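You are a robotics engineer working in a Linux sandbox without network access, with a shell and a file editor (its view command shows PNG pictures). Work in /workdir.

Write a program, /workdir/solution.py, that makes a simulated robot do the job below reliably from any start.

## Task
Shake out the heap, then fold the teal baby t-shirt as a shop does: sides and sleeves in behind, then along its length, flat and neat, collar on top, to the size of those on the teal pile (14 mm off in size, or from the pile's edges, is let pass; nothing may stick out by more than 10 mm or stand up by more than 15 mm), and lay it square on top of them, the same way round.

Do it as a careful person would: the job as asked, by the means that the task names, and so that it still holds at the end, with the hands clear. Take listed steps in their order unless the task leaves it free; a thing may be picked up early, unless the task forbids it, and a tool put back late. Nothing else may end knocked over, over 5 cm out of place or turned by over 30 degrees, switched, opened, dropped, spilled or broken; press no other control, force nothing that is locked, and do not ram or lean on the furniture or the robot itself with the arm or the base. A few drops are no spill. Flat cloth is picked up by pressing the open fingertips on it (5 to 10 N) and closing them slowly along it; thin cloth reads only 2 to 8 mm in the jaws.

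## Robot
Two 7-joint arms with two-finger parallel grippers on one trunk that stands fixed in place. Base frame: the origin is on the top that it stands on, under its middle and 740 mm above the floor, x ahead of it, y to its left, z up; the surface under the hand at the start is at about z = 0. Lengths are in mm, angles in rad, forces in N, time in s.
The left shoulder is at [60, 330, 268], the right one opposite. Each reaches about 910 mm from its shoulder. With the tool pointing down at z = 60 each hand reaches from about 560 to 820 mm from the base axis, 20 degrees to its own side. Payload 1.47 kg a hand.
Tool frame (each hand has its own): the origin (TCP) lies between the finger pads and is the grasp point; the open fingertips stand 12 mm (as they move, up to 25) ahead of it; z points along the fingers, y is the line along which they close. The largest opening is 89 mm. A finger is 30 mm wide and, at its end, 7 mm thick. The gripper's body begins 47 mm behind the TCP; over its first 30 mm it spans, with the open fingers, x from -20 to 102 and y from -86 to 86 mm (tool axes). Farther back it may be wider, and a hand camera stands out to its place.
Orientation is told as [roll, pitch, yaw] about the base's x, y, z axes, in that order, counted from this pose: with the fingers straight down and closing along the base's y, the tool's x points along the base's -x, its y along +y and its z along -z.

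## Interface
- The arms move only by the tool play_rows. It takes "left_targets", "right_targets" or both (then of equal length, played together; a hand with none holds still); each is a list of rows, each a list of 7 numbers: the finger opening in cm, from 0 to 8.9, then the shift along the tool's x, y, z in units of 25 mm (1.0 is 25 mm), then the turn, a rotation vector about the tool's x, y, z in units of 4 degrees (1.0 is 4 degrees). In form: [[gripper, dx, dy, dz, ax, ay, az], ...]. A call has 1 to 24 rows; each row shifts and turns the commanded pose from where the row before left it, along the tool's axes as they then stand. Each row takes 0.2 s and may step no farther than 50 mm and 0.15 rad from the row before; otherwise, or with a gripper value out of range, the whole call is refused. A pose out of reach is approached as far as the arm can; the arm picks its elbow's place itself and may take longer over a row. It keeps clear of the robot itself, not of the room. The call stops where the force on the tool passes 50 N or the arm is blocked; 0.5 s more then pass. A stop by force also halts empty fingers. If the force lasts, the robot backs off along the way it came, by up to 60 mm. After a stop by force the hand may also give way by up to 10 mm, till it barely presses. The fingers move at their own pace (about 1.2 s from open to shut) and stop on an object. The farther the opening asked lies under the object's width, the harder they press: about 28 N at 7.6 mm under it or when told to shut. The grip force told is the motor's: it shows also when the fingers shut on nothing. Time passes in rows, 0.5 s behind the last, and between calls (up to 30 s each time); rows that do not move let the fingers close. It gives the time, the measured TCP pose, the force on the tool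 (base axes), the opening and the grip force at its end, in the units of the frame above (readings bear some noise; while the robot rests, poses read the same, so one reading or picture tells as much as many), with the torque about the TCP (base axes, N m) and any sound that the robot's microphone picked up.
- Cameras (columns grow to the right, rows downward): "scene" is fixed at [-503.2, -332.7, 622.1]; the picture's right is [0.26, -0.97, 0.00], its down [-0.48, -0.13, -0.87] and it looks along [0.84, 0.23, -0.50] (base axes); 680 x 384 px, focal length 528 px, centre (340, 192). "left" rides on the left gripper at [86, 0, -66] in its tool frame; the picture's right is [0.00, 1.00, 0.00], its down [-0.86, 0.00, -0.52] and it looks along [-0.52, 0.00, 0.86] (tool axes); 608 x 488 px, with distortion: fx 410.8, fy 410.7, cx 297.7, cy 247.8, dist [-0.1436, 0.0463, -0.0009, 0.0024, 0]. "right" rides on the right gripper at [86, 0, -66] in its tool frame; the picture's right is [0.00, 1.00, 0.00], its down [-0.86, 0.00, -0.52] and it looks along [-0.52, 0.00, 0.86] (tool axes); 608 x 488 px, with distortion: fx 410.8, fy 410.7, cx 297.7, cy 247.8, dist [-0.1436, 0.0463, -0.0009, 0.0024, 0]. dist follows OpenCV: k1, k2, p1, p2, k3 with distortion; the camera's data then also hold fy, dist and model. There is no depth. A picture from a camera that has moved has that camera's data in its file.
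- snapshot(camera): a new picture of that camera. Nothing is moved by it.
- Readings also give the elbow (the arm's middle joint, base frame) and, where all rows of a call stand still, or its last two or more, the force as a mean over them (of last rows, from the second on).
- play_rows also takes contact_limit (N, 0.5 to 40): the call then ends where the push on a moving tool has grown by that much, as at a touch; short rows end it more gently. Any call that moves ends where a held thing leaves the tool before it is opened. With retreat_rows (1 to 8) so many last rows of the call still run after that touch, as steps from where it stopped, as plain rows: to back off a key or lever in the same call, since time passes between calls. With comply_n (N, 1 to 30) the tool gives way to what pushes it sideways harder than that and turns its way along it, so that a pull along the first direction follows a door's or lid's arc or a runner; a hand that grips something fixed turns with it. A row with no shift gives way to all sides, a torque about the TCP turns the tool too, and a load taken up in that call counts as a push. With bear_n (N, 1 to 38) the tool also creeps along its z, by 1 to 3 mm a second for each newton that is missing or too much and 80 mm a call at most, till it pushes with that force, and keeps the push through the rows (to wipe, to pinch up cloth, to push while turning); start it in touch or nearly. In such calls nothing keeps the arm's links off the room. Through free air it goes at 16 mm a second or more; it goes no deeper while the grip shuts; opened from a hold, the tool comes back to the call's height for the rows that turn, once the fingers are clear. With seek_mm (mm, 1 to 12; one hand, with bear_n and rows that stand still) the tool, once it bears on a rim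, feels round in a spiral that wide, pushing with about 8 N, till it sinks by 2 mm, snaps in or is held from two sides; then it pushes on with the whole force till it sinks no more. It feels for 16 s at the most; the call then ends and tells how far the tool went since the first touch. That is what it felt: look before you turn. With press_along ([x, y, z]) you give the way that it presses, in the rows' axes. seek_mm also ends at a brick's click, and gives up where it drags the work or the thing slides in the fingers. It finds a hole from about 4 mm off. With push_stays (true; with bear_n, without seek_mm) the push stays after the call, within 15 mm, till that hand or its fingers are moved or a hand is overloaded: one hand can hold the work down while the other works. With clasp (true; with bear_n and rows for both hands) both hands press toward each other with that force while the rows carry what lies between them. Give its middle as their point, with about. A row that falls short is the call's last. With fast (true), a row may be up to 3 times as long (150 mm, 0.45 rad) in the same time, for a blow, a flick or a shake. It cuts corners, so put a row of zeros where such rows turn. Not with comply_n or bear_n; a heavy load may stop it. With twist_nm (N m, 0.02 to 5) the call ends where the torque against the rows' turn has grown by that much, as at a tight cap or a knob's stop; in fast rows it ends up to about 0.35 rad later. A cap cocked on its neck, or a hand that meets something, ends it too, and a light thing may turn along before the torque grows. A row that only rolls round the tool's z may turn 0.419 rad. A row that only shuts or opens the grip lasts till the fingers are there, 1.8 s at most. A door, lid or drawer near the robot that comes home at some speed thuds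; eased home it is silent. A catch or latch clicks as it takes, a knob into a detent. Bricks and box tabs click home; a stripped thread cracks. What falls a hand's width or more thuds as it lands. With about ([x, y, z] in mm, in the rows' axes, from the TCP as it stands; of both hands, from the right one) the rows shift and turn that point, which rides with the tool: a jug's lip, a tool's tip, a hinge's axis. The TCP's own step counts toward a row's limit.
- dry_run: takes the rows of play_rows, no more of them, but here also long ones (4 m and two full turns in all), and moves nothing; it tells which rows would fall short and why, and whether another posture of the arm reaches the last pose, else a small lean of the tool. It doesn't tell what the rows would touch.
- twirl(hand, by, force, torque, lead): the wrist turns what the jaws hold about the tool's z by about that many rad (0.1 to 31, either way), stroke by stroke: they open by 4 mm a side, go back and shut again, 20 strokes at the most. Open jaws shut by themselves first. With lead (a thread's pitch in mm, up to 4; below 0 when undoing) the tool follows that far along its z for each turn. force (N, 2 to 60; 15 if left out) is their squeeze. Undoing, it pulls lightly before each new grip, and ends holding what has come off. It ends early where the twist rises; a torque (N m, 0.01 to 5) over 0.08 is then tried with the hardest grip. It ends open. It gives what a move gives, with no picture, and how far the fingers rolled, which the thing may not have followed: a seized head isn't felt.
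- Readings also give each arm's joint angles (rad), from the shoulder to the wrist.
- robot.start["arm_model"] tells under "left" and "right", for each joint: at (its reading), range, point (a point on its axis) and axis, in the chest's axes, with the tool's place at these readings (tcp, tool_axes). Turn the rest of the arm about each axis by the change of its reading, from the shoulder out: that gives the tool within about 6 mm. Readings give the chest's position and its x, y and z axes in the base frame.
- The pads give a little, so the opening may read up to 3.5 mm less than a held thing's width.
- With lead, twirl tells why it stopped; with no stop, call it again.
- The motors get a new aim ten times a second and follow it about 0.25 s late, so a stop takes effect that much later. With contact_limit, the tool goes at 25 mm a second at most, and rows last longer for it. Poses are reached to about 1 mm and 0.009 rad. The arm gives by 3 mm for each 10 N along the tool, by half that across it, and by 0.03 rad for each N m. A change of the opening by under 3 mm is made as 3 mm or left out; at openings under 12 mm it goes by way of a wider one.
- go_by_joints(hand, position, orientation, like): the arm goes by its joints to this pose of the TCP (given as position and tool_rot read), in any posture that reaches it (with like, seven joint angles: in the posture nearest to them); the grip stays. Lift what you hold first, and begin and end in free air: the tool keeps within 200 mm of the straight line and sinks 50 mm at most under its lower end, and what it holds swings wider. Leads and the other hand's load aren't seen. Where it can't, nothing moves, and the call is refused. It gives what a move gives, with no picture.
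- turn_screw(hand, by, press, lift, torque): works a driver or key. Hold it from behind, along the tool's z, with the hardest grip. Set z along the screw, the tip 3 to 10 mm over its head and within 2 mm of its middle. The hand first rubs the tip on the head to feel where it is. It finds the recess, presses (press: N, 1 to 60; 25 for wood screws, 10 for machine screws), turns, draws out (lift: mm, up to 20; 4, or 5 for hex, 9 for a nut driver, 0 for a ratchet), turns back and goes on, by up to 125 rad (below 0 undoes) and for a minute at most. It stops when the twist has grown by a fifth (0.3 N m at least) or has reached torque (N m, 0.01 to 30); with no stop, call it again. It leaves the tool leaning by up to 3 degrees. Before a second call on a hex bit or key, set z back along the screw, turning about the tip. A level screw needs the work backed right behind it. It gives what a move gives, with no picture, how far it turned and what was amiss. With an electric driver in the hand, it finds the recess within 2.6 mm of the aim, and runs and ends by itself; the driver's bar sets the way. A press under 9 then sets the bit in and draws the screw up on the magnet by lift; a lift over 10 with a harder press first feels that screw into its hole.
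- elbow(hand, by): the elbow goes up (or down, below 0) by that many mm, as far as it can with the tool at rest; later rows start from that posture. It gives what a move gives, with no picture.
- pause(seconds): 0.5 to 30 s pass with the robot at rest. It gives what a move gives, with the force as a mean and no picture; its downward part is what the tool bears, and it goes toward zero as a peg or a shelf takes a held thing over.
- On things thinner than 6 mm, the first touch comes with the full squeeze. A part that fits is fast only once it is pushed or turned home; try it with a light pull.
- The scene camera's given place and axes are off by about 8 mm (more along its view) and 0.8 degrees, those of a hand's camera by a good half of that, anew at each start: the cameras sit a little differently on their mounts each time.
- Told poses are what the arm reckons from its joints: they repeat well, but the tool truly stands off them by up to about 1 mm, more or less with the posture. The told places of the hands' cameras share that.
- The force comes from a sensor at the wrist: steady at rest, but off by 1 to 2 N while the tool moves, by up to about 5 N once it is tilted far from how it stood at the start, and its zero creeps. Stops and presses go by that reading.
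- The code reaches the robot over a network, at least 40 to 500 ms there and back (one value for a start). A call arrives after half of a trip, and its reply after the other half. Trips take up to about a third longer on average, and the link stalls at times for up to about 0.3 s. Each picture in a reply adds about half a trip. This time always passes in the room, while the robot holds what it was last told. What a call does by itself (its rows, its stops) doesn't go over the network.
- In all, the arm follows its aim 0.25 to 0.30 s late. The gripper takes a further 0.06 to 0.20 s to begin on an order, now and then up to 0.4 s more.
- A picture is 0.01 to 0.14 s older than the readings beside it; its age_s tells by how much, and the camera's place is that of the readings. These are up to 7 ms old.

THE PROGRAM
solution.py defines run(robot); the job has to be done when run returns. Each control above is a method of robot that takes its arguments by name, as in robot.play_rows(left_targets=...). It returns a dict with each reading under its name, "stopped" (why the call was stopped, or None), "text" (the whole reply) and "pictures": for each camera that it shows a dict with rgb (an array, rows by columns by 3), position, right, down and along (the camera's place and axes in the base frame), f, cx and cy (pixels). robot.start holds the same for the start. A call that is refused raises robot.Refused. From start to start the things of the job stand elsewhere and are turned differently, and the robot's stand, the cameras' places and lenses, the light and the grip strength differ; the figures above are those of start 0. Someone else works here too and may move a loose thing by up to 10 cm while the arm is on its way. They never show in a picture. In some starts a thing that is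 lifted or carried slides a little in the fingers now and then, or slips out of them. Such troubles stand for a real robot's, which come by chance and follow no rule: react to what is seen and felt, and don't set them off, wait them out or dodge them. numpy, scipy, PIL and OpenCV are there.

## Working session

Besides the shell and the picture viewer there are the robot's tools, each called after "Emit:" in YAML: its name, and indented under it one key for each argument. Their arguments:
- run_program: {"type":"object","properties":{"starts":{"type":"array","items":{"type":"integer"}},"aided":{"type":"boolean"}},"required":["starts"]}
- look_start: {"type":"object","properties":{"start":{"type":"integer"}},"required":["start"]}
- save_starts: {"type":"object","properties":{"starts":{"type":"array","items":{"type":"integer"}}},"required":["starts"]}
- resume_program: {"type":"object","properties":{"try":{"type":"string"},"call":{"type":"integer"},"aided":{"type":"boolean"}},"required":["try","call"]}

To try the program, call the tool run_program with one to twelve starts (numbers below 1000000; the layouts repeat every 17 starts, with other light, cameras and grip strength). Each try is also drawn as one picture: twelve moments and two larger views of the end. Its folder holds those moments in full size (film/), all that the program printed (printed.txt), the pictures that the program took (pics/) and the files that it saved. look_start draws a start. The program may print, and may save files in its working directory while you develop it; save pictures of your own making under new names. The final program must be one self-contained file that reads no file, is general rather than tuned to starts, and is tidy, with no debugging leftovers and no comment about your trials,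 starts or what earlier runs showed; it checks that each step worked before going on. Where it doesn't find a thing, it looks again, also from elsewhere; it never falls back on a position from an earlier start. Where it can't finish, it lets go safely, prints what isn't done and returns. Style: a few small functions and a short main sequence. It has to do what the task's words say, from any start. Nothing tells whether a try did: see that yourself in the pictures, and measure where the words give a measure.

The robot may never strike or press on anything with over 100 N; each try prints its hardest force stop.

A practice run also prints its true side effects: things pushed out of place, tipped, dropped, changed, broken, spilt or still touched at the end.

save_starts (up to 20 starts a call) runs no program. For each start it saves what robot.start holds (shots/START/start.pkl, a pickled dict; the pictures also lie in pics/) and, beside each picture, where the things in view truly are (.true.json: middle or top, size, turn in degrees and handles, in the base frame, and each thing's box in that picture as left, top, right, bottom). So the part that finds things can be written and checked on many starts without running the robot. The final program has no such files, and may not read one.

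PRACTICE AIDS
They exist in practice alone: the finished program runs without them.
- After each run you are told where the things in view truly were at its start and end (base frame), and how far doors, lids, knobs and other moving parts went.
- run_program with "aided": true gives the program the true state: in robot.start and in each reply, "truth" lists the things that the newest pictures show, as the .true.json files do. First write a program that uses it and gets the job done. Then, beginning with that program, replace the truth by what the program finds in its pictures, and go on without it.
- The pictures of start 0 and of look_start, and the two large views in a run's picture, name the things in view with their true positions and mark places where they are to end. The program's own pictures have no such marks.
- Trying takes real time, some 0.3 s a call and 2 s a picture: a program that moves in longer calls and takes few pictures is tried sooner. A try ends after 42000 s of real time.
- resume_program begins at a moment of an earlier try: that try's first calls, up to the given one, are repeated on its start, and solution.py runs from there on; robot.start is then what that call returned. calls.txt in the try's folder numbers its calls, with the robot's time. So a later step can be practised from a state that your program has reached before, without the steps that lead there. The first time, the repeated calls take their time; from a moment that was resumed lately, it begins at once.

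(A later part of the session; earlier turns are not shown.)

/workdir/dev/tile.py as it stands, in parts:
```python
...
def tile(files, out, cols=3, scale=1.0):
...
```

```bash
cd /workdir; for s in 0 1 3 4 5 6 7 8 9 10 11 12; do echo "== $s"; grep -v "^  mv\|assign\|truth\|piles\|^find\|^T \|SLOW\|edges\|survey" runs/031_start$s/log.txt | cut -c1-220 | sed 's/{.*skim/ skim/; s/.flicks.*\]//' ; done
```

```text
== 0
0  skim': 4.5, 'flicks
pile [ 246. -574.] -9 [177. 163.] 40.0
sleeves [89. 95.] 56 127 146
WAY tip
sleeves [159. 240.] 32 89 138
WAY tips
sleeves [209. 197.] 6 73 231
WAY collar
sleeves [204. 199.] 5 6 326
FLAT
strip [332. 160.] [[-86, 75], [-82, 76], [-81, 79], [-80, 80], [-80, 80], [-80, 81], [-80, 82], [-78, 83]]
== 1
1  skim': 5.5, 'flicks
pile [ 183. -529.] 27 [179. 163.] 38.5
sleeves [87. 96.] 56 127 146
WAY tip
sleeves [149. 231.] 33 102 134
WAY tips
sleeves [191. 201.] 7 67 244
WAY collar
  SETBACK there is no cloth in the jaws
sleeves [196. 209.] 6 61 253
WAY hem
sleeves [173. 155.] 3 9 338
FLAT
strip [344. 168.] [[-79, 82], [-78, 83], [-82, 84], [-84, 84], [-83, 84], [-84, 83], [-86, 83], [-87, 81]]
packet [165. 173.]
staged [245. -39.] 5 [171. 175.]
ON PILE [  3. -14.] 19 0.6
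ON PILE [3. 4.] 3 0.66
ON PILE [-0.  0.] 1 0.67
RELIEF [12. 22. 33. 38.] [-26. -54.]
RELIEF [12. 21. 28. 36.] [-37.  67.]
RELIEF [12. 22. 27. 30.] [ 14. -61.]
== 3
3  skim': 6.5, 'flicks
pile [ 178. -530.] -17 [177. 162.] 40.0
sleeves [89. 94.] 56 127 145
WAY tip
sleeves [150. 241.] 34 105 114
WAY tips
sleeves [205. 199.] 6 71 243
WAY collar
sleeves [207. 206.] 5 11 316
FLAT
strip [326. 158.] [[-76, 74], [-75, 77], [-77, 78], [-79, 79], [-79, 79], [-80, 79], [-81, 81], [-81, 76]]
packet [157. 161.]
staged [247. -39.] 2 [162. 161.]
ON PILE [0. 3.] -2 0.84
RELIEF [16. 24. 33. 44.] [63. 66.]
RELIEF [16. 22. 32. 50.] [65. 64.]
RELIEF [18. 22. 33. 42.] [67. 64.]
== 4
4  skim': 4.5, 'flicks
pile [ 216. -592.] -21 [177. 163.] 38.5
sleeves [89. 94.] 57 127 145
WAY tip
sleeves [150. 240.] 34 112 127
WAY tips
sleeves [207. 192.] 6 73 240
WAY collar
sleeves [206. 205.] 5 6 339
FLAT
strip [344. 162.] [[-84, 80], [-85, 83], [-84, 84], [-83, 84], [-81, 81], [-81, 80], [-81, 80], [-81, 80]]
packet [169. 167.]
staged [242. -42.] -11 [176. 169.]
ON PILE [ -5. -14.] -3 0.41
ON PILE [-1. 12.] 7 0.5
ON PILE [-1.  1.] 2 0.46
RELIEF [ 9. 21. 30. 38.] [-28. -58.]
RELIEF [10. 21. 27. 33.] [-63.  63.]
RELIEF [10. 21. 27. 30.] [-23. -57.]
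== 5
5  skim': 5.5, 'flicks
pile [ 178. -544.] -28 [178. 164.] 38.5
sleeves [89. 95.] 56 127 145
WAY tip
sleeves [183. 195.] 42 101 114
WAY tips
sleeves [193. 201.] 7 67 243
WAY collar
sleeves [196. 200.] 6 19 306
WAY hem
sleeves [198. 166.] 3 8 338
FLAT
strip [348. 165.] [[-82, 75], [-84, 77], [-83, 80], [-83, 82], [-82, 83], [-83, 83], [-87, 83], [-89, 80]]
packet [172. 176.]
staged [247. -47.] -10 [179. 175.]
ON PILE [-9. -3.] 1 0.69
ON PILE [-2.  2.] 0 0.62
RELIEF [10. 21. 36. 60.] [-75. -60.]
RELIEF [10. 21. 34. 44.] [-51.  65.]
RELIEF [10. 21. 30. 34.] [ 28. -66.]
== 6
6  skim': 6.5, 'flicks
pile [ 202. -481.] -6 [177. 163.] 40.0
sleeves [107.  77.] 78 106 155
WAY tip
sleeves [186. 210.] 44 89 160
WAY tips
sleeves [199. 206.] 7 68 243
WAY collar
sleeves [202. 209.] 6 7 324
FLAT
strip [332. 165.] [[-83, 78], [-83, 82], [-83, 83], [-83, 83], [-83, 82], [-81, 82], [-82, 83], [-82, 79]]
packet [163. 169.]
staged [249. -41.] 2 [174. 168.]
ON PILE [-4. -7.] 1 0.5
ON PILE [-2.  6.] -8 0.68
ON PILE [-3.  4.] -6 0.7
RELIEF [ 3. 18. 27. 54.] [-51.   3.]
RELIEF [ 3. 16. 24. 52.] [-52.   1.]
RELIEF [ 4. 18. 26. 54.] [-54.   2.]
== 7
7  skim': 4.5, 'flicks
pile [ 164. -492.] -19 [178. 164.] 35.5
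sleeves [87. 95.] 57 129 144
WAY tip
sleeves [152. 242.] 37 110 113
WAY tips
sleeves [204. 199.] 7 76 234
WAY collar
sleeves [204. 187.] 28 79 181
WAY tip
sleeves [177. 212.] 23 71 159
WAY tips
== 8
8  skim': 5.5, 'flicks
  SETBACK the right hand fell short by 15 mm | time_s: 55.3 left_position: [259.6, 459.8, 339.9] left_tool_rot: [0.003, 0.002, 3.14] left_ft_force: [0.4, -0.2, 0.4] left_wrist_torque: [0.03, 0.05, 0.0] left_gripper_width
== 9
9  skim': 6.5, 'flicks
pile [ 221. -596.] 26 [178. 164.] 38.5
sleeves [88. 96.] 56 127 146
WAY tip
sleeves [148. 250.] 38 110 121
WAY tips
sleeves [196. 206.] 7 75 237
WAY collar
sleeves [195. 202.] 6 17 313
WAY hem
sleeves [164. 177.] 6 8 341
FLAT
strip [345. 160.] [[-83, 76], [-83, 81], [-82, 81], [-81, 81], [-80, 79], [-79, 79], [-81, 81], [-82, 81]]
packet [169. 164.]
staged [246. -48.] -9 [176. 169.]
ON PILE [ 1. -2.] 0 0.87
RELIEF [12. 24. 33. 38.] [-20.  61.]
RELIEF [14. 24. 30. 33.] [-55. -48.]
RELIEF [12. 22. 28. 32.] [-15.  50.]
== 10
10  skim': 4.5, 'flick
pile [ 183. -534.] -4 [178. 163.] 40.0
sleeves [89. 95.] 56 127 146
WAY tip
sleeves [146. 230.] 34 99 132
WAY tips
sleeves [178. 198.] 8 69 243
WAY collar
sleeves [175. 199.] 6 7 325
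FLAT
strip [335. 164.] [[-81, 84], [-83, 87], [-83, 86], [-83, 83], [-82, 82], [-81, 82], [-82, 82], [-78, 77]]
packet [167. 181.]
staged [248. -43.] 3 [171. 180.]
ON PILE [  1. -23.] 8 0.56
ON PILE [-2.  1.] -3 0.59
ON PILE [-2.  1.] -1 0.6
RELIEF [12. 20. 36. 45.] [-39.  60.]
RELIEF [12. 20. 32. 39.] [-14. -62.]
RELIEF [12. 20. 28. 33.] [-55.  57.]
== 11
11  skim': 5.5, 'flick
pile [ 227. -590.] -12 [177. 163.] 38.5
sleeves [89. 95.] 57 128 146
WAY tip
sleeves [161. 237.] 37 88 126
WAY tips
sleeves [197. 202.] 6 72 240
WAY collar
sleeves [199. 208.] 5 7 321
FLAT
strip [335. 165.] [[-82, 79], [-81, 81], [-82, 83], [-82, 83], [-83, 82], [-81, 82], [-81, 81], [-80, 83]]
packet [162. 168.]
staged [246. -44.] -5 [167. 170.]
ON PILE [-2. -0.] -2 0.8
RELIEF [14. 21. 30. 38.] [ 62. -61.]
RELIEF [14. 22. 32. 34.] [-44.  66.]
RELIEF [12. 21. 26. 32.] [-32. -61.]
== 12
12  skim': 6.5, 'flick
pile [ 193. -559.] -8 [176. 162.] 40.0
sleeves [106.  77.] 79 106 154
WAY tip
sleeves [149. 245.] 35 102 119
WAY tips
sleeves [200. 191.] 7 79 235
WAY collar
  SETBACK there is no cloth in the jaws
sleeves [203. 204.] 6 74 241
WAY hem
sleeves [176. 164.] 6 8 342
FLAT
strip [343. 167.] [[-87, 80], [-86, 82], [-87, 84], [-84, 84], [-83, 83], [-83, 82], [-87, 82], [-90, 83]]
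```

```bash
cd /workdir; cat dev/sheet.py; COLS=12 python3 dev/sheet.py 031 3 8 0.3
```

```text
import sys,glob,os,cv2,numpy as np
sys.path.insert(0,'/workdir/dev'); from tile import tile
run,first,last,scale=sys.argv[1],int(sys.argv[2]),int(sys.argv[3]),float(sys.argv[4])
starts=sys.argv[5:] or sorted((d.split('start')[1] for d in glob.glob(f'/workdir/runs/{run}_start*')),key=int)
ims=[]
for s in starts:
    fs=sorted(glob.glob(f'/workdir/runs/{run}_start{s}/o*.png'))
    fs=fs[first:] if first<0 else fs[first-1:last]
    n=-first if first<0 else last-first+1
    for k in range(n):
        im=cv2.imread(fs[k]) if k<len(fs) else np.zeros((520,520,3),np.uint8)
        if im.shape[:2]!=(520,520): im=cv2.resize(im,(520,417))
        else: im=im[50:467]
        im=cv2.resize(im,None,fx=scale,fy=scale,interpolation=cv2.INTER_AREA)
        if k<len(fs): cv2.putText(im,f's{s} '+os.path.basename(fs[k])[:-4],(3,12),0,0.42,(0,0,255),1)
        ims.append(im)
tile(ims,'/workdir/tmp/t.png',int(os.environ.get('COLS',n)),1)
```

```bash
cd /workdir; COLS=6 python3 dev/sheet.py 031 5 6 0.6 0 1 3 4 5 6 7 9 10 11 12
```

```text
(no output)
```

View /workdir/tmp/t.png

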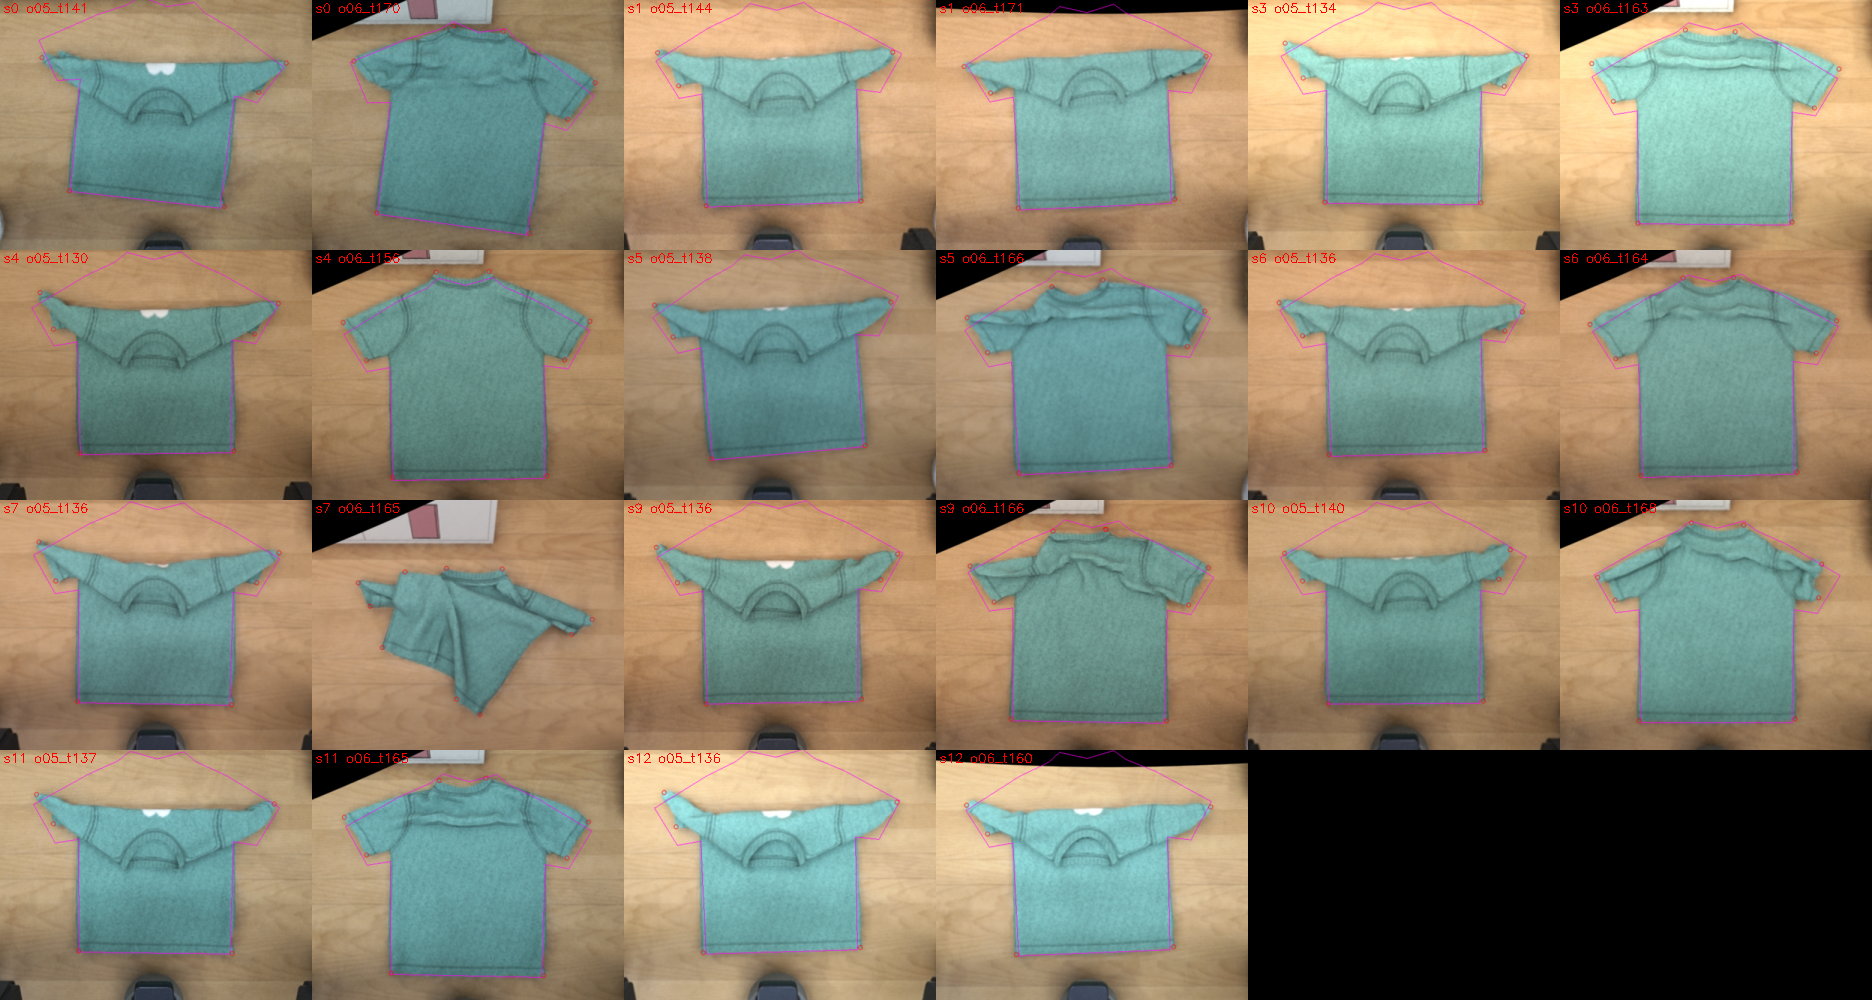

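```bash
cd /workdir; ls runs/031_start4/ runs/031_start9; python3 - <<'EOF'
import glob,cv2,numpy as np,sys
sys.path.insert(0,'dev'); from tile import tile
ims=[]
for s in [1,3,4,5,6,9,10,11]:
    fs=sorted(glob.glob(f'runs/031_start{s}/o*.png'))
    ts=[f for f in fs if '_t' in f[-10:]]
    hs=[f for f in fs if f.endswith('_h.png')]
    log=open(f'runs/031_start{s}/log.txt').read()
    n=log.count('ON PILE')
    sel=[ts[-n-3],ts[-n-2],ts[-n],ts[-1],hs[-1],fs[-1]]
    for f in sel:
        im=cv2.imread(f)
        if '_t' in f[-10:]:
            im=im[60:460,60:460] if f==sel[0] else im[130:390,130:390]
        im=cv2.resize(im,(300,300),interpolation=cv2.INTER_AREA)
        cv2.putText(im,f's{s} '+f.split('/')[-1][:-4],(3,12),0,0.42,(0,0,255),1)
        ims.append(im)
tile(ims[:24],'tmp/t.png',6,1); tile(ims[24:],'tmp/t2.png',6,1)
EOF
```

```text
runs/031_start4/:
calls.txt
cell.pkl
film
film.png
finds.pkl
log.txt
o01_t49.png
o02_t60.png
o03_t67.png
o04_t99.png
o05_t130.png
o06_t156.png
o07_t177.png
o08_t196.png
o09_t222.png
o10_t251.png
o11_t279.png
o12_t302.png
o13_t325.png
o14_h.png
o15_h.png
o16_h.png
o17_side.png
pics
printed.txt
s_drag1.png
s_drag2.png
s_drag3.png
solution.py

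runs/031_start9:
calls.txt
cell.pkl
film
film.png
finds.pkl
log.txt
o01_t50.png
o02_t63.png
o03_t70.png
o04_t104.png
o05_t136.png
o06_t166.png
o07_t200.png
o08_t230.png
o09_t252.png
o10_t280.png
o11_t312.png
o12_t343.png
o13_h.png
o14_h.png
o15_h.png
o16_side.png
pics
printed.txt
s_drag1.png
s_drag2.png
s_drag3.png
solution.py
```

View /workdir/tmp/t.png

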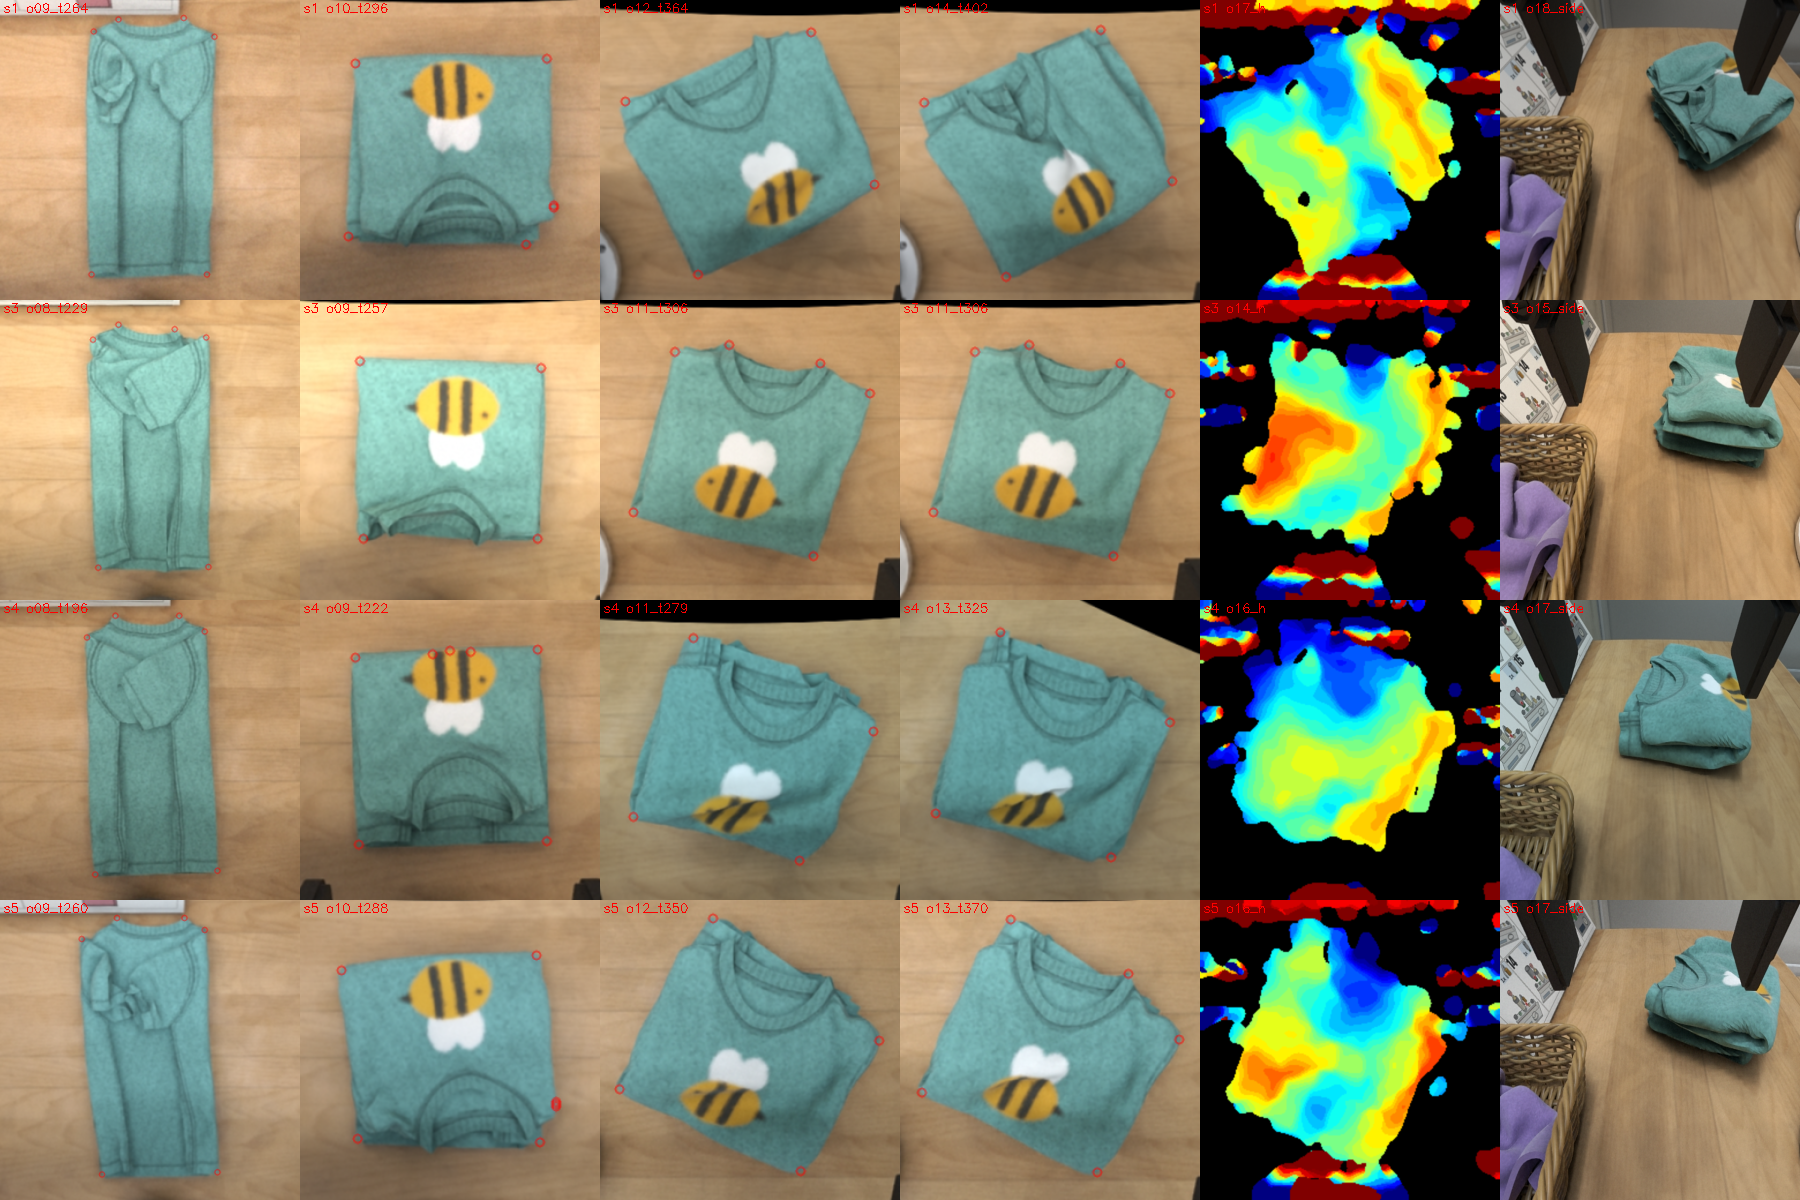

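View /workdir/tmp/t2.png

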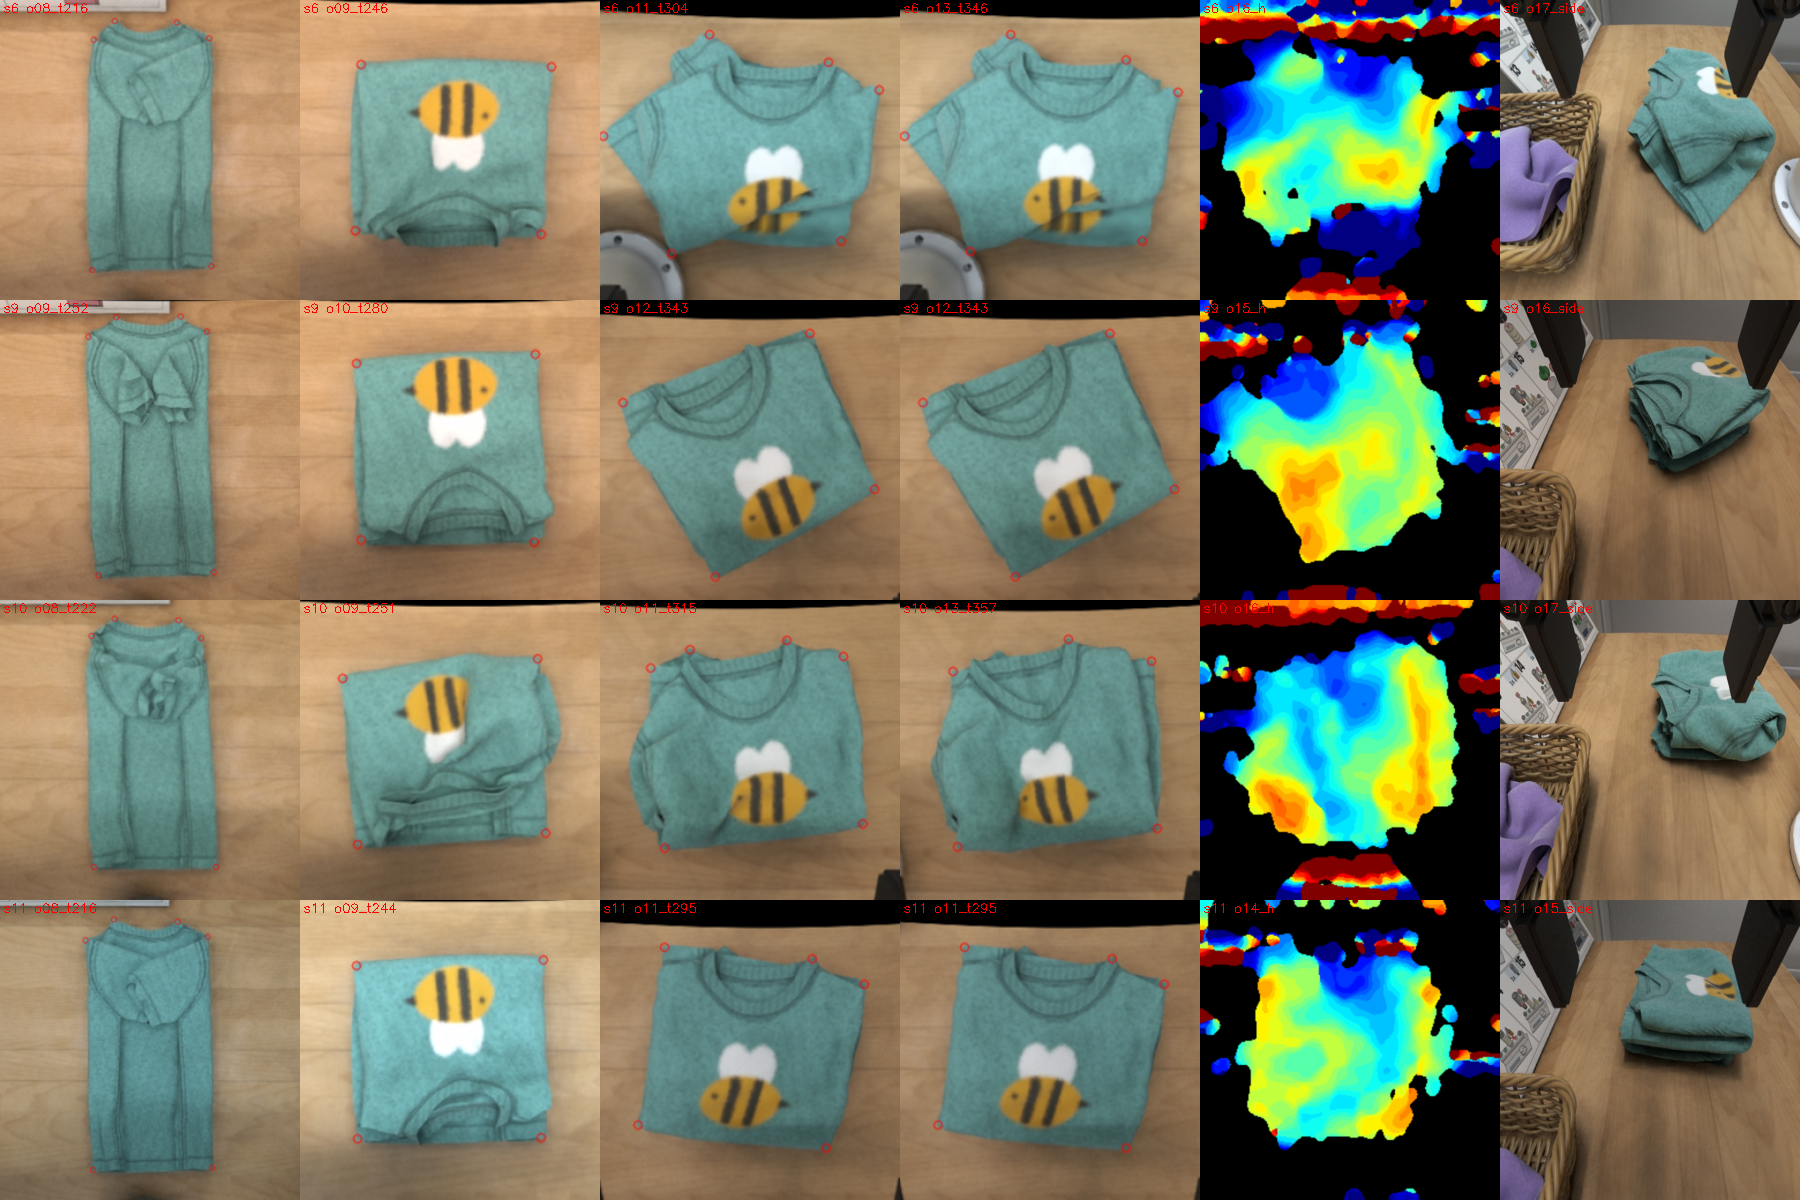

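```bash
cd /workdir; for s in 1 3 4 5 6 9 10 11; do echo "== $s $(head -1 runs/031_start$s/log.txt | grep -o "speed.*")"; grep "^T " runs/031_start$s/log.txt | cut -c1-200 | paste - - | sed 's/T   piles//'; done; python3 - <<'EOF'
import glob,cv2,numpy as np,sys
sys.path.insert(0,'dev'); from tile import tile
ims=[]
for s in [1,3,4,5,6,9,10,11]:
    for k in (1,2,3):
        im=cv2.imread(f'runs/031_start{s}/s_drag{k}.png')[110:330,420:680]
        im=cv2.resize(im,None,fx=1.2,fy=1.2,interpolation=cv2.INTER_CUBIC)
        cv2.putText(im,f's{s} {k}',(3,12),0,0.42,(0,0,255),1)
        ims.append(im)
tile(ims,'tmp/t.png',6,1)
EOF
```

```text
== 1 speed': 22, 'higher': 0}
T drag0 [[320, 1, 10], [327, -86, 14], [259, -95, 4], [242, -49, 5]] [322, -30, 7] 0.28 top 39.0	 [([184, -528, 30], 27), ([189, -517, 10], 24)]
T drag1 [[250, -418, 26], [221, -441, 83], [163, -470, 99], [163, -448, 41]] [231, -452, 56] 0.2 top 127.0	 [([184, -528, 30], 27), ([189, -517, 10], 24)]
T drag2 [[226, -416, 39], [248, -496, 88], [196, -537, 101], [171, -493, 59]] [234, -465, 54] 0.25 top 131.0	 [([184, -528, 30], 27), ([189, -517, 10], 24)]
T drag3 [[234, -443, 50], [270, -539, 54], [221, -587, 46], [185, -526, 45]] [250, -496, 46] 0.3 top 80.0	 [([184, -529, 30], 27), ([189, -517, 10], 24)]
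== 3 speed': 45, 'higher': 0}
T drag0 [[314, 1, 10], [310, -65, 9], [278, -16, 18], [250, -1, 9]] [314, -42, 6] 0.25 top 47.0	 [([186, -537, 10], -19)]
T drag1 [[272, -442, 15], [257, -475, 74], [232, -441, 35], [211, -423, 14]] [267, -472, 46] 0.18 top 132.0	 [([178, -530, 30], -17), ([186, -537, 10], -19)]
T drag2 [[262, -472, 47], [239, -534, 82], [219, -480, 65], [200, -455, 45]] [253, -515, 61] 0.22 top 136.0	 [([177, -532, 30], -16), ([186, -537, 10], -19)]
T drag3 [[252, -511, 50], [227, -579, 49], [209, -523, 55], [191, -490, 49]] [246, -553, 50] 0.26 top 81.0	 [([176, -537, 30], -15), ([186, -537, 10], -19)]
== 4 speed': 45, 'higher': 0}
T drag0 [[336, -26, 11], [310, -110, 14], [239, -17, 12], [232, -58, 4]] [306, -39, 10] 0.29 top 36.0	 []
T drag1 [[329, -489, 11], [303, -562, 74], [241, -491, 33], [231, -514, 39]] [302, -507, 41] 0.21 top 129.0	 [([218, -594, 30], -21), ([226, -598, 10], -23)]
T drag2 [[317, -530, 25], [279, -625, 77], [227, -538, 62], [217, -556, 56]] [284, -565, 62] 0.24 top 132.0	 [([216, -599, 30], -19), ([226, -599, 10], -23)]
T drag3 [[310, -556, 52], [265, -668, 48], [215, -580, 57], [204, -590, 45]] [270, -609, 49] 0.28 top 86.0	 [([214, -605, 30], -17), ([225, -601, 10], -23)]
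== 5 speed': 22, 'higher': 0}
T drag0 [[335, -25, 13], [303, -95, 5], [259, -40, 9], [232, -32, 5]] [320, -38, 7] 0.29 top 38.0	 [([187, -547, 10], -30)]
T drag1 [[300, -467, 17], [265, -509, 82], [222, -468, 40], [199, -453, 22]] [281, -480, 31] 0.22 top 132.0	 [([179, -545, 30], -28), ([187, -547, 10], -30)]
T drag2 [[283, -504, 42], [233, -570, 88], [200, -512, 61], [183, -488, 51]] [259, -525, 55] 0.24 top 135.0	 [([177, -550, 30], -27), ([187, -547, 10], -30)]
T drag3 [[267, -538, 56], [209, -614, 53], [183, -549, 47], [168, -520, 45]] [240, -562, 47] 0.29 top 84.0	 [([177, -550, 30], -27), ([187, -547, 10], -30)]
== 6 speed': 22, 'higher': 0}
T drag0 [[311, 0, 9], [314, -83, 11], [267, -12, 19], [265, -31, 9]] [330, -36, 6] 0.29 top 38.0	 [([202, -480, 30], -6), ([210, -483, 10], -9)]
T drag1 [[274, -281, 11], [309, -354, 13], [245, -380, 29], [243, -327, 9]] [285, -382, 49] 0.27 top 126.0	 [([202, -480, 30], -6), ([210, -483, 10], -9)]
T drag2 [[255, -328, 11], [297, -385, 17], [241, -426, 57], [233, -377, 12]] [280, -442, 66] 0.28 top 129.0	 [([202, -480, 30], -6), ([210, -483, 10], -9)]
T drag3 [[244, -350, 12], [293, -397, 41], [237, -467, 50], [223, -392, 24]] [276, -484, 43] 0.33 top 76.0	 [([202, -485, 30], -4), ([210, -483, 10], -9)]
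== 9 speed': 22, 'higher': 20}
T drag0 [[333, -21, 15], [307, -105, 14], [248, -44, 5], [235, -9, 16]] [317, -41, 6] 0.28 top 35.0	 []
T drag1 [[256, -469, 18], [257, -509, 104], [190, -525, 48], [164, -509, 22]] [246, -491, 51] 0.18 top 141.0	 [([222, -595, 30], 26), ([227, -583, 10], 23)]
T drag2 [[255, -481, 43], [281, -563, 111], [205, -562, 69], [169, -536, 55]] [260, -528, 71] 0.23 top 145.0	 [([222, -595, 30], 26), ([227, -583, 10], 23)]
T drag3 [[269, -509, 54], [304, -611, 52], [219, -594, 45], [184, -565, 56]] [275, -560, 47] 0.3 top 75.0	 [([222, -595, 30], 26), ([227, -583, 10], 23)]
== 10 speed': 22, 'higher': 20}
T drag0 [[314, 13, 14], [324, -72, 12], [227, -32, 5], [183, 13, 21]] [288, -36, 12] 0.27 top 54.0	 [([182, -533, 30], -4), ([191, -534, 10], -7)]
T drag1 [[260, -435, 19], [261, -477, 93], [172, -450, 51], [134, -397, 21]] [270, -452, 50] 0.19 top 151.0	 [([182, -533, 30], -4), ([191, -534, 10], -7)]
T drag2 [[253, -459, 49], [254, -543, 96], [166, -497, 72], [125, -435, 38]] [263, -493, 68] 0.24 top 155.0	 [([182, -533, 30], -4), ([191, -534, 10], -7)]
T drag3 [[249, -486, 49], [253, -581, 50], [163, -532, 46], [121, -461, 56]] [260, -523, 48] 0.31 top 85.0	 [([184, -546, 30], 1), ([191, -534, 10], -6)]
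== 11 speed': 45, 'higher': 20}
T drag0 [[331, -8, 11], [317, -94, 12], [266, -21, 10], [250, -63, 10]] [316, -36, 9] 0.28 top 43.0	 []
T drag1 [[324, -497, 14], [314, -542, 107], [267, -507, 41], [247, -524, 65]] [313, -514, 54] 0.18 top 147.0	 [([227, -591, 30], -12), ([235, -597, 10], -15)]
T drag2 [[318, -522, 41], [300, -605, 114], [258, -547, 66], [237, -571, 79]] [303, -562, 71] 0.22 top 154.0	 [([227, -592, 30], -12), ([235, -597, 10], -15)]
T drag3 [[313, -549, 53], [290, -656, 54], [252, -579, 49], [228, -605, 46]] [297, -596, 48] 0.28 top 87.0	 [([227, -592, 30], -12), ([235, -597, 10], -15)]
```

View /workdir/tmp/t.png

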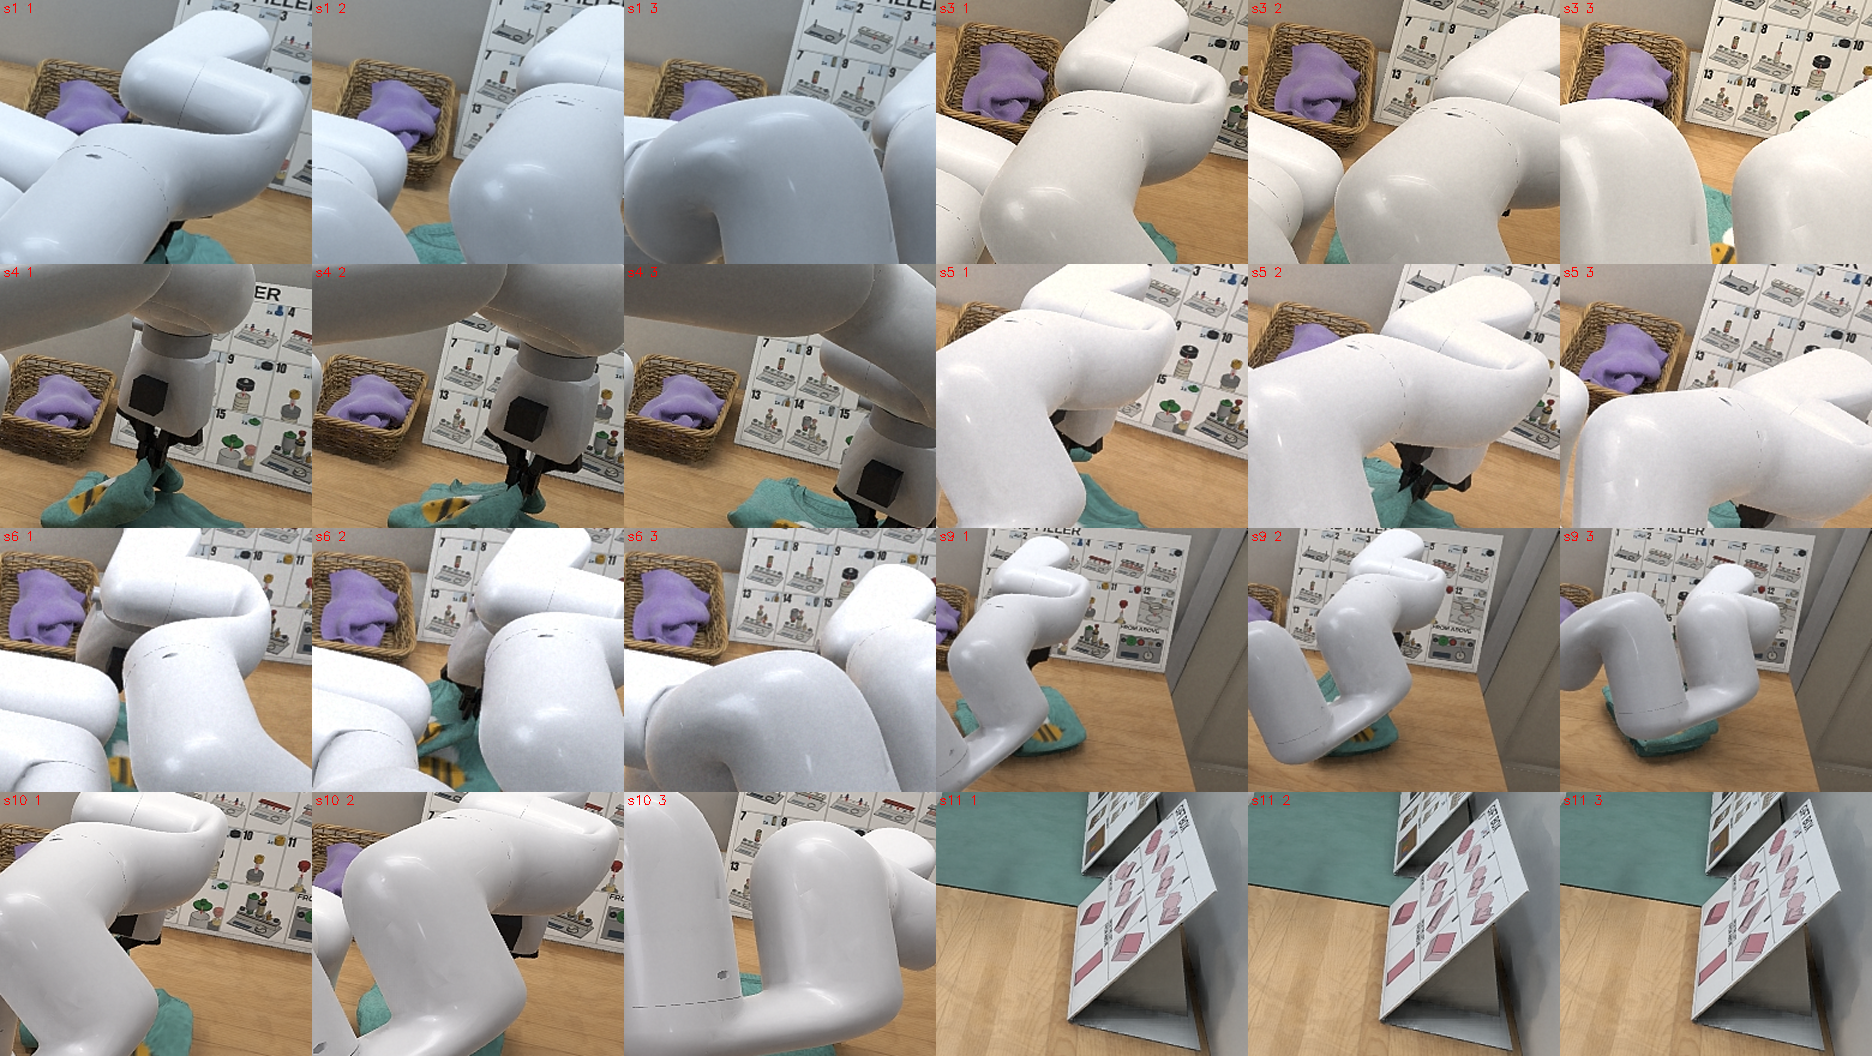

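```bash
cd /workdir; for s in 1 3 4 5 6 9 10 11; do echo "== $s"; grep -B2 -A12 "^T drag0" runs/031_start$s/log.txt | grep "mv" | cut -c1-150 | sed -n '2,5p'; done; echo; for s in 0 1 3 4 5 6 7 9 10 11 12; do echo "== $s"; grep -A9 "WAY collar" runs/031_start$s/log.txt | grep "mv t\|assign" | cut -c1-250 | sed 's/cmd\[[^]]*\]//g' | sed -n '1p;3,4p'; done
```

```text
== 1
  mv t=344.7 real=1805 r cmd[250, -95, 26, 185, 0, 0] got[252, -93, 33] yaw-175 w6.4 F[-1, -4, 19] 
  mv t=351.9 real=1892 r cmd[155, -473, 130, 207, 0, 0] got[154, -472, 131] yaw-153 w6.4 F[1, 1, 0] 
  mv t=354.1 real=1921 r cmd[188, -540, 134, 207, 0, 0] got[189, -540, 134] yaw-153 w6.4 F[0, 1, 0] 
  mv t=356.2 real=1948 r cmd[214, -591, 78, 207, 0, 0] got[214, -591, 79] yaw-153 w6.4 F[0, 2, 2] 
== 3
  mv t=290.2 real=1713 r cmd[248, -87, 26, 182, 0, 0] got[250, -86, 32] yaw-179 w6.7 F[0, -4, 14] 
  mv t=297.0 real=1794 r cmd[198, -463, 132, 163, 0, 0] got[197, -463, 132] yaw163 w6.4 F[0, 0, 0] 
  mv t=298.9 real=1818 r cmd[176, -535, 135, 163, 0, 0] got[176, -535, 135] yaw163 w6.4 F[0, 0, 0] 
  mv t=300.2 real=1836 r cmd[160, -589, 80, 163, 0, 0] got[160, -589, 81] yaw163 w6.4 F[0, 1, 0] 
== 4
  mv t=263.4 real=1694 r cmd[231, -93, 26, 169, 0, 0] got[233, -92, 31] yaw169 w5.8 F[-1, -3, 14] 
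  mv t=270.0 real=1768 r cmd[239, -531, 130, 159, 0, 0] got[240, -531, 131] yaw159 w4.5 F[0, 0, 0] 
  mv t=271.3 real=1788 r cmd[213, -601, 134, 159, 0, 0] got[212, -602, 133] yaw159 w4.5 F[1, 0, 0] 
  mv t=272.4 real=1803 r cmd[192, -654, 78, 159, 0, 0] got[192, -655, 79] yaw159 w4.5 F[0, 0, 1] 
== 5
  mv t=333.7 real=1826 r cmd[237, -101, 26, 170, 0, 0] got[239, -100, 31] yaw170 w6.8 F[-1, -2, 14] 
  mv t=340.5 real=1904 r cmd[208, -488, 130, 152, 0, 0] got[207, -488, 131] yaw152 w6.5 F[0, 0, 0] 
  mv t=342.5 real=1930 r cmd[172, -554, 134, 152, 0, 0] got[172, -554, 134] yaw152 w6.5 F[0, 1, 0] 
  mv t=344.2 real=1955 r cmd[145, -605, 78, 152, 0, 0] got[145, -604, 79] yaw152 w6.5 F[1, 1, 1] 
== 6
  mv t=289.4 real=1712 r cmd[251, -93, 26, 182, 0, 0] got[252, -92, 31] yaw-178 w4.0 F[0, -4, 14] 
  mv t=293.9 real=1762 r cmd[210, -415, 132, 174, 0, 0] got[210, -416, 132] yaw174 w3.6 F[0, 1, 0] 
  mv t=295.8 real=1784 r cmd[201, -490, 135, 174, 0, 0] got[201, -490, 135] yaw174 w3.6 F[0, 1, 0] 
  mv t=297.5 real=1809 r cmd[195, -546, 80, 174, 0, 0] got[195, -546, 80] yaw174 w3.6 F[0, 1, 0] 
== 9
  mv t=324.4 real=1808 r cmd[238, -100, 26, 171, 0, 0] got[240, -99, 32] yaw171 w6.3 F[0, -4, 16] 
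  mv t=331.3 real=1885 r cmd[193, -537, 149, 206, 0, 0] got[193, -537, 150] yaw-154 w6.1 F[0, 0, 0] 
  mv t=333.9 real=1919 r cmd[225, -605, 154, 206, 0, 0] got[226, -604, 154] yaw-155 w5.2 F[0, 1, 0] 
  mv t=336.0 real=1946 r cmd[250, -656, 78, 206, 0, 0] got[250, -656, 80] yaw-155 w5.2 F[0, 1, 2] 
== 10
  mv t=295.8 real=1733 r cmd[251, -101, 26, 183, 0, 0] got[253, -99, 32] yaw-177 w6.8 F[0, -4, 16] 
  mv t=302.9 real=1815 r cmd[187, -475, 151, 176, 0, 0] got[187, -476, 151] yaw176 w6.8 F[0, 0, -1] 
  mv t=305.0 real=1841 r cmd[182, -549, 155, 176, 0, 0] got[182, -550, 155] yaw176 w6.8 F[0, 1, -1] 
  mv t=307.3 real=1874 r cmd[178, -606, 80, 176, 0, 0] got[178, -607, 80] yaw176 w6.8 F[-1, 1, 0] 
== 11
  mv t=278.5 real=1700 r cmd[241, -97, 26, 175, 0, 0] got[243, -96, 32] yaw175 w6.4 F[-1, -2, 13] 
  mv t=285.2 real=1768 r cmd[241, -527, 149, 168, 0, 0] got[242, -527, 150] yaw168 w6.0 F[0, 0, 0] 
  mv t=286.7 real=1785 r cmd[225, -600, 154, 168, 0, 0] got[225, -601, 154] yaw168 w6.0 F[0, 0, 0] 
  mv t=288.1 real=1803 r cmd[213, -656, 78, 168, 0, 0] got[213, -657, 80] yaw168 w6.0 F[0, 0, 0] 

== 0
  assign least 6 {'left': [255.0, 81.0, 29.0, 264.0], 'right': [240.0, -51.0, 29.0, 84.0]}
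  mv t=150.4 real=1027 l  got[255, 81, 134] yaw-96 w39.6 F[0, 0, 0] r  got[240, -50, 134] yaw84 w40.0 F[0, -1, -1] 
  mv t=154.2 real=1076 l  got[275, 78, 30] yaw-96 w3.7 F[-1, -1, 2] r  got[261, -53, 30] yaw84 w4.4 F[0, 0, 2] 
== 1
  assign least 32 {'left': [254.0, 69.0, 30.0, 272.0], 'right': [258.0, -91.0, 30.0, 92.0]}
  mv t=158.2 real=1110 l  got[273, 70, 31] yaw-89 w2.4 F[0, 0, 1] r  got[278, -90, 30] yaw92 w0.0 F[1, 0, 0] 
  mv t=161.0 real=1162 l  got[273, 70, 150] yaw-89 w29.6 F[0, 0, 0] r  got[278, -90, 150] yaw92 w30.1 F[0, 0, 0] 
== 3
  assign least 6 {'left': [252.0, 69.0, 31.0, 270.0], 'right': [251.0, -63.0, 31.0, 90.0]}
  mv t=143.7 real=1029 l  got[252, 69, 136] yaw-90 w39.5 F[0, 1, 0] r  got[250, -64, 137] yaw90 w40.0 F[0, 0, 0] 
  mv t=147.9 real=1090 l  got[272, 68, 31] yaw-90 w2.5 F[0, 0, 0] r  got[271, -64, 32] yaw89 w2.0 F[0, 0, 0] 
== 4
  assign least 34 {'left': [237.0, 79.0, 29.0, 271.0], 'right': [239.0, -80.0, 29.0, 91.0]}
  mv t=141.6 real=1051 l  got[258, 80, 30] yaw-89 w4.8 F[0, 0, 3] r  got[259, -80, 30] yaw91 w2.6 F[0, 0, 2] 
  mv t=143.8 real=1114 l  got[372, 81, 32] yaw-90 w3.2 F[0, -1, 2] r  got[374, -79, 32] yaw90 w1.9 F[0, 1, 0] 
== 5
  assign least 6 {'left': [252.0, 55.0, 30.0, 275.0], 'right': [264.0, -77.0, 30.0, 95.0]}
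  mv t=147.0 real=1065 l  got[252, 55, 136] yaw-85 w39.6 F[0, -1, 1] r  got[264, -77, 136] yaw95 w40.3 F[0, 0, 0] 
  mv t=150.7 real=1112 l  got[273, 57, 31] yaw-85 w2.9 F[-1, 0, 2] r  got[284, -75, 31] yaw95 w4.7 F[0, 0, 1] 
== 6
  assign least 26 {'left': [257.0, 73.0, 31.0, 271.0], 'right': [261.0, -87.0, 31.0, 91.0]}
  mv t=147.9 real=1078 l  got[277, 73, 32] yaw-89 w3.2 F[-1, -1, 1] r  got[281, -87, 32] yaw92 w1.6 F[-1, 0, 1] 
  mv t=150.2 real=1139 l  got[387, 76, 32] yaw-89 w2.0 F[0, -1, 1] r  got[391, -84, 32] yaw92 w1.6 F[0, 1, 0] 
== 7
  assign least 6 {'left': [230.0, 68.0, 29.0, 269.0], 'right': [228.0, -64.0, 29.0, 89.0]}
  mv t=145.3 real=1023 l  got[230, 68, 135] yaw-91 w40.3 F[0, 0, 0] r  got[228, -64, 134] yaw89 w39.9 F[0, 0, 0] 
  mv t=149.4 real=1093 l  got[250, 67, 30] yaw-91 w3.6 F[0, 0, 1] r  got[248, -65, 30] yaw89 w1.7 F[0, 0, 1] 
== 9
  assign least 6 {'left': [240.0, 59.0, 31.0, 271.0], 'right': [242.0, -73.0, 31.0, 91.0]}
  mv t=145.8 real=983 l  got[240, 59, 136] yaw-89 w39.7 F[0, 0, 0] r  got[242, -73, 136] yaw91 w39.7 F[0, 0, 0] 
  mv t=150.8 real=1077 l  got[260, 60, 32] yaw-89 w3.6 F[0, 1, 1] r  got[262, -72, 32] yaw91 w2.1 F[0, 0, 1] 
== 10
  assign least 30 {'left': [253.0, 71.0, 29.0, 270.0], 'right': [254.0, -89.0, 29.0, 90.0]}
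  mv t=152.4 real=1095 l  got[273, 72, 30] yaw-90 w3.4 F[0, 0, 1] r  got[274, -88, 30] yaw90 w1.9 F[-1, 1, 2] 
  mv t=154.7 real=1156 l  got[383, 72, 32] yaw-90 w2.7 F[0, 0, 1] r  got[384, -88, 32] yaw90 w1.9 F[0, 0, 2] 
== 11
  assign least 6 {'left': [248.0, 63.0, 30.0, 269.0], 'right': [246.0, -69.0, 30.0, 89.0]}
  mv t=145.9 real=1006 l  got[248, 63, 136] yaw-91 w40.0 F[0, 0, 0] r  got[246, -69, 136] yaw89 w40.0 F[0, 0, 0] 
  mv t=149.7 real=1057 l  got[268, 63, 31] yaw-91 w2.1 F[0, 0, 2] r  got[266, -70, 31] yaw89 w2.8 F[0, 0, 1] 
== 12
  assign least 33 {'left': [235.0, 78.0, 31.0, 272.0], 'right': [239.0, -82.0, 31.0, 92.0]}
  mv t=147.9 real=1050 l  got[255, 79, 32] yaw-88 w0.0 F[0, 0, 0] r  got[260, -82, 32] yaw92 w2.0 F[0, 0, 1] 
  mv t=150.4 real=1108 l  got[254, 78, 150] yaw-88 w30.0 F[0, 0, 0] r  got[259, -81, 150] yaw92 w30.0 F[0, 0, 0] 
```

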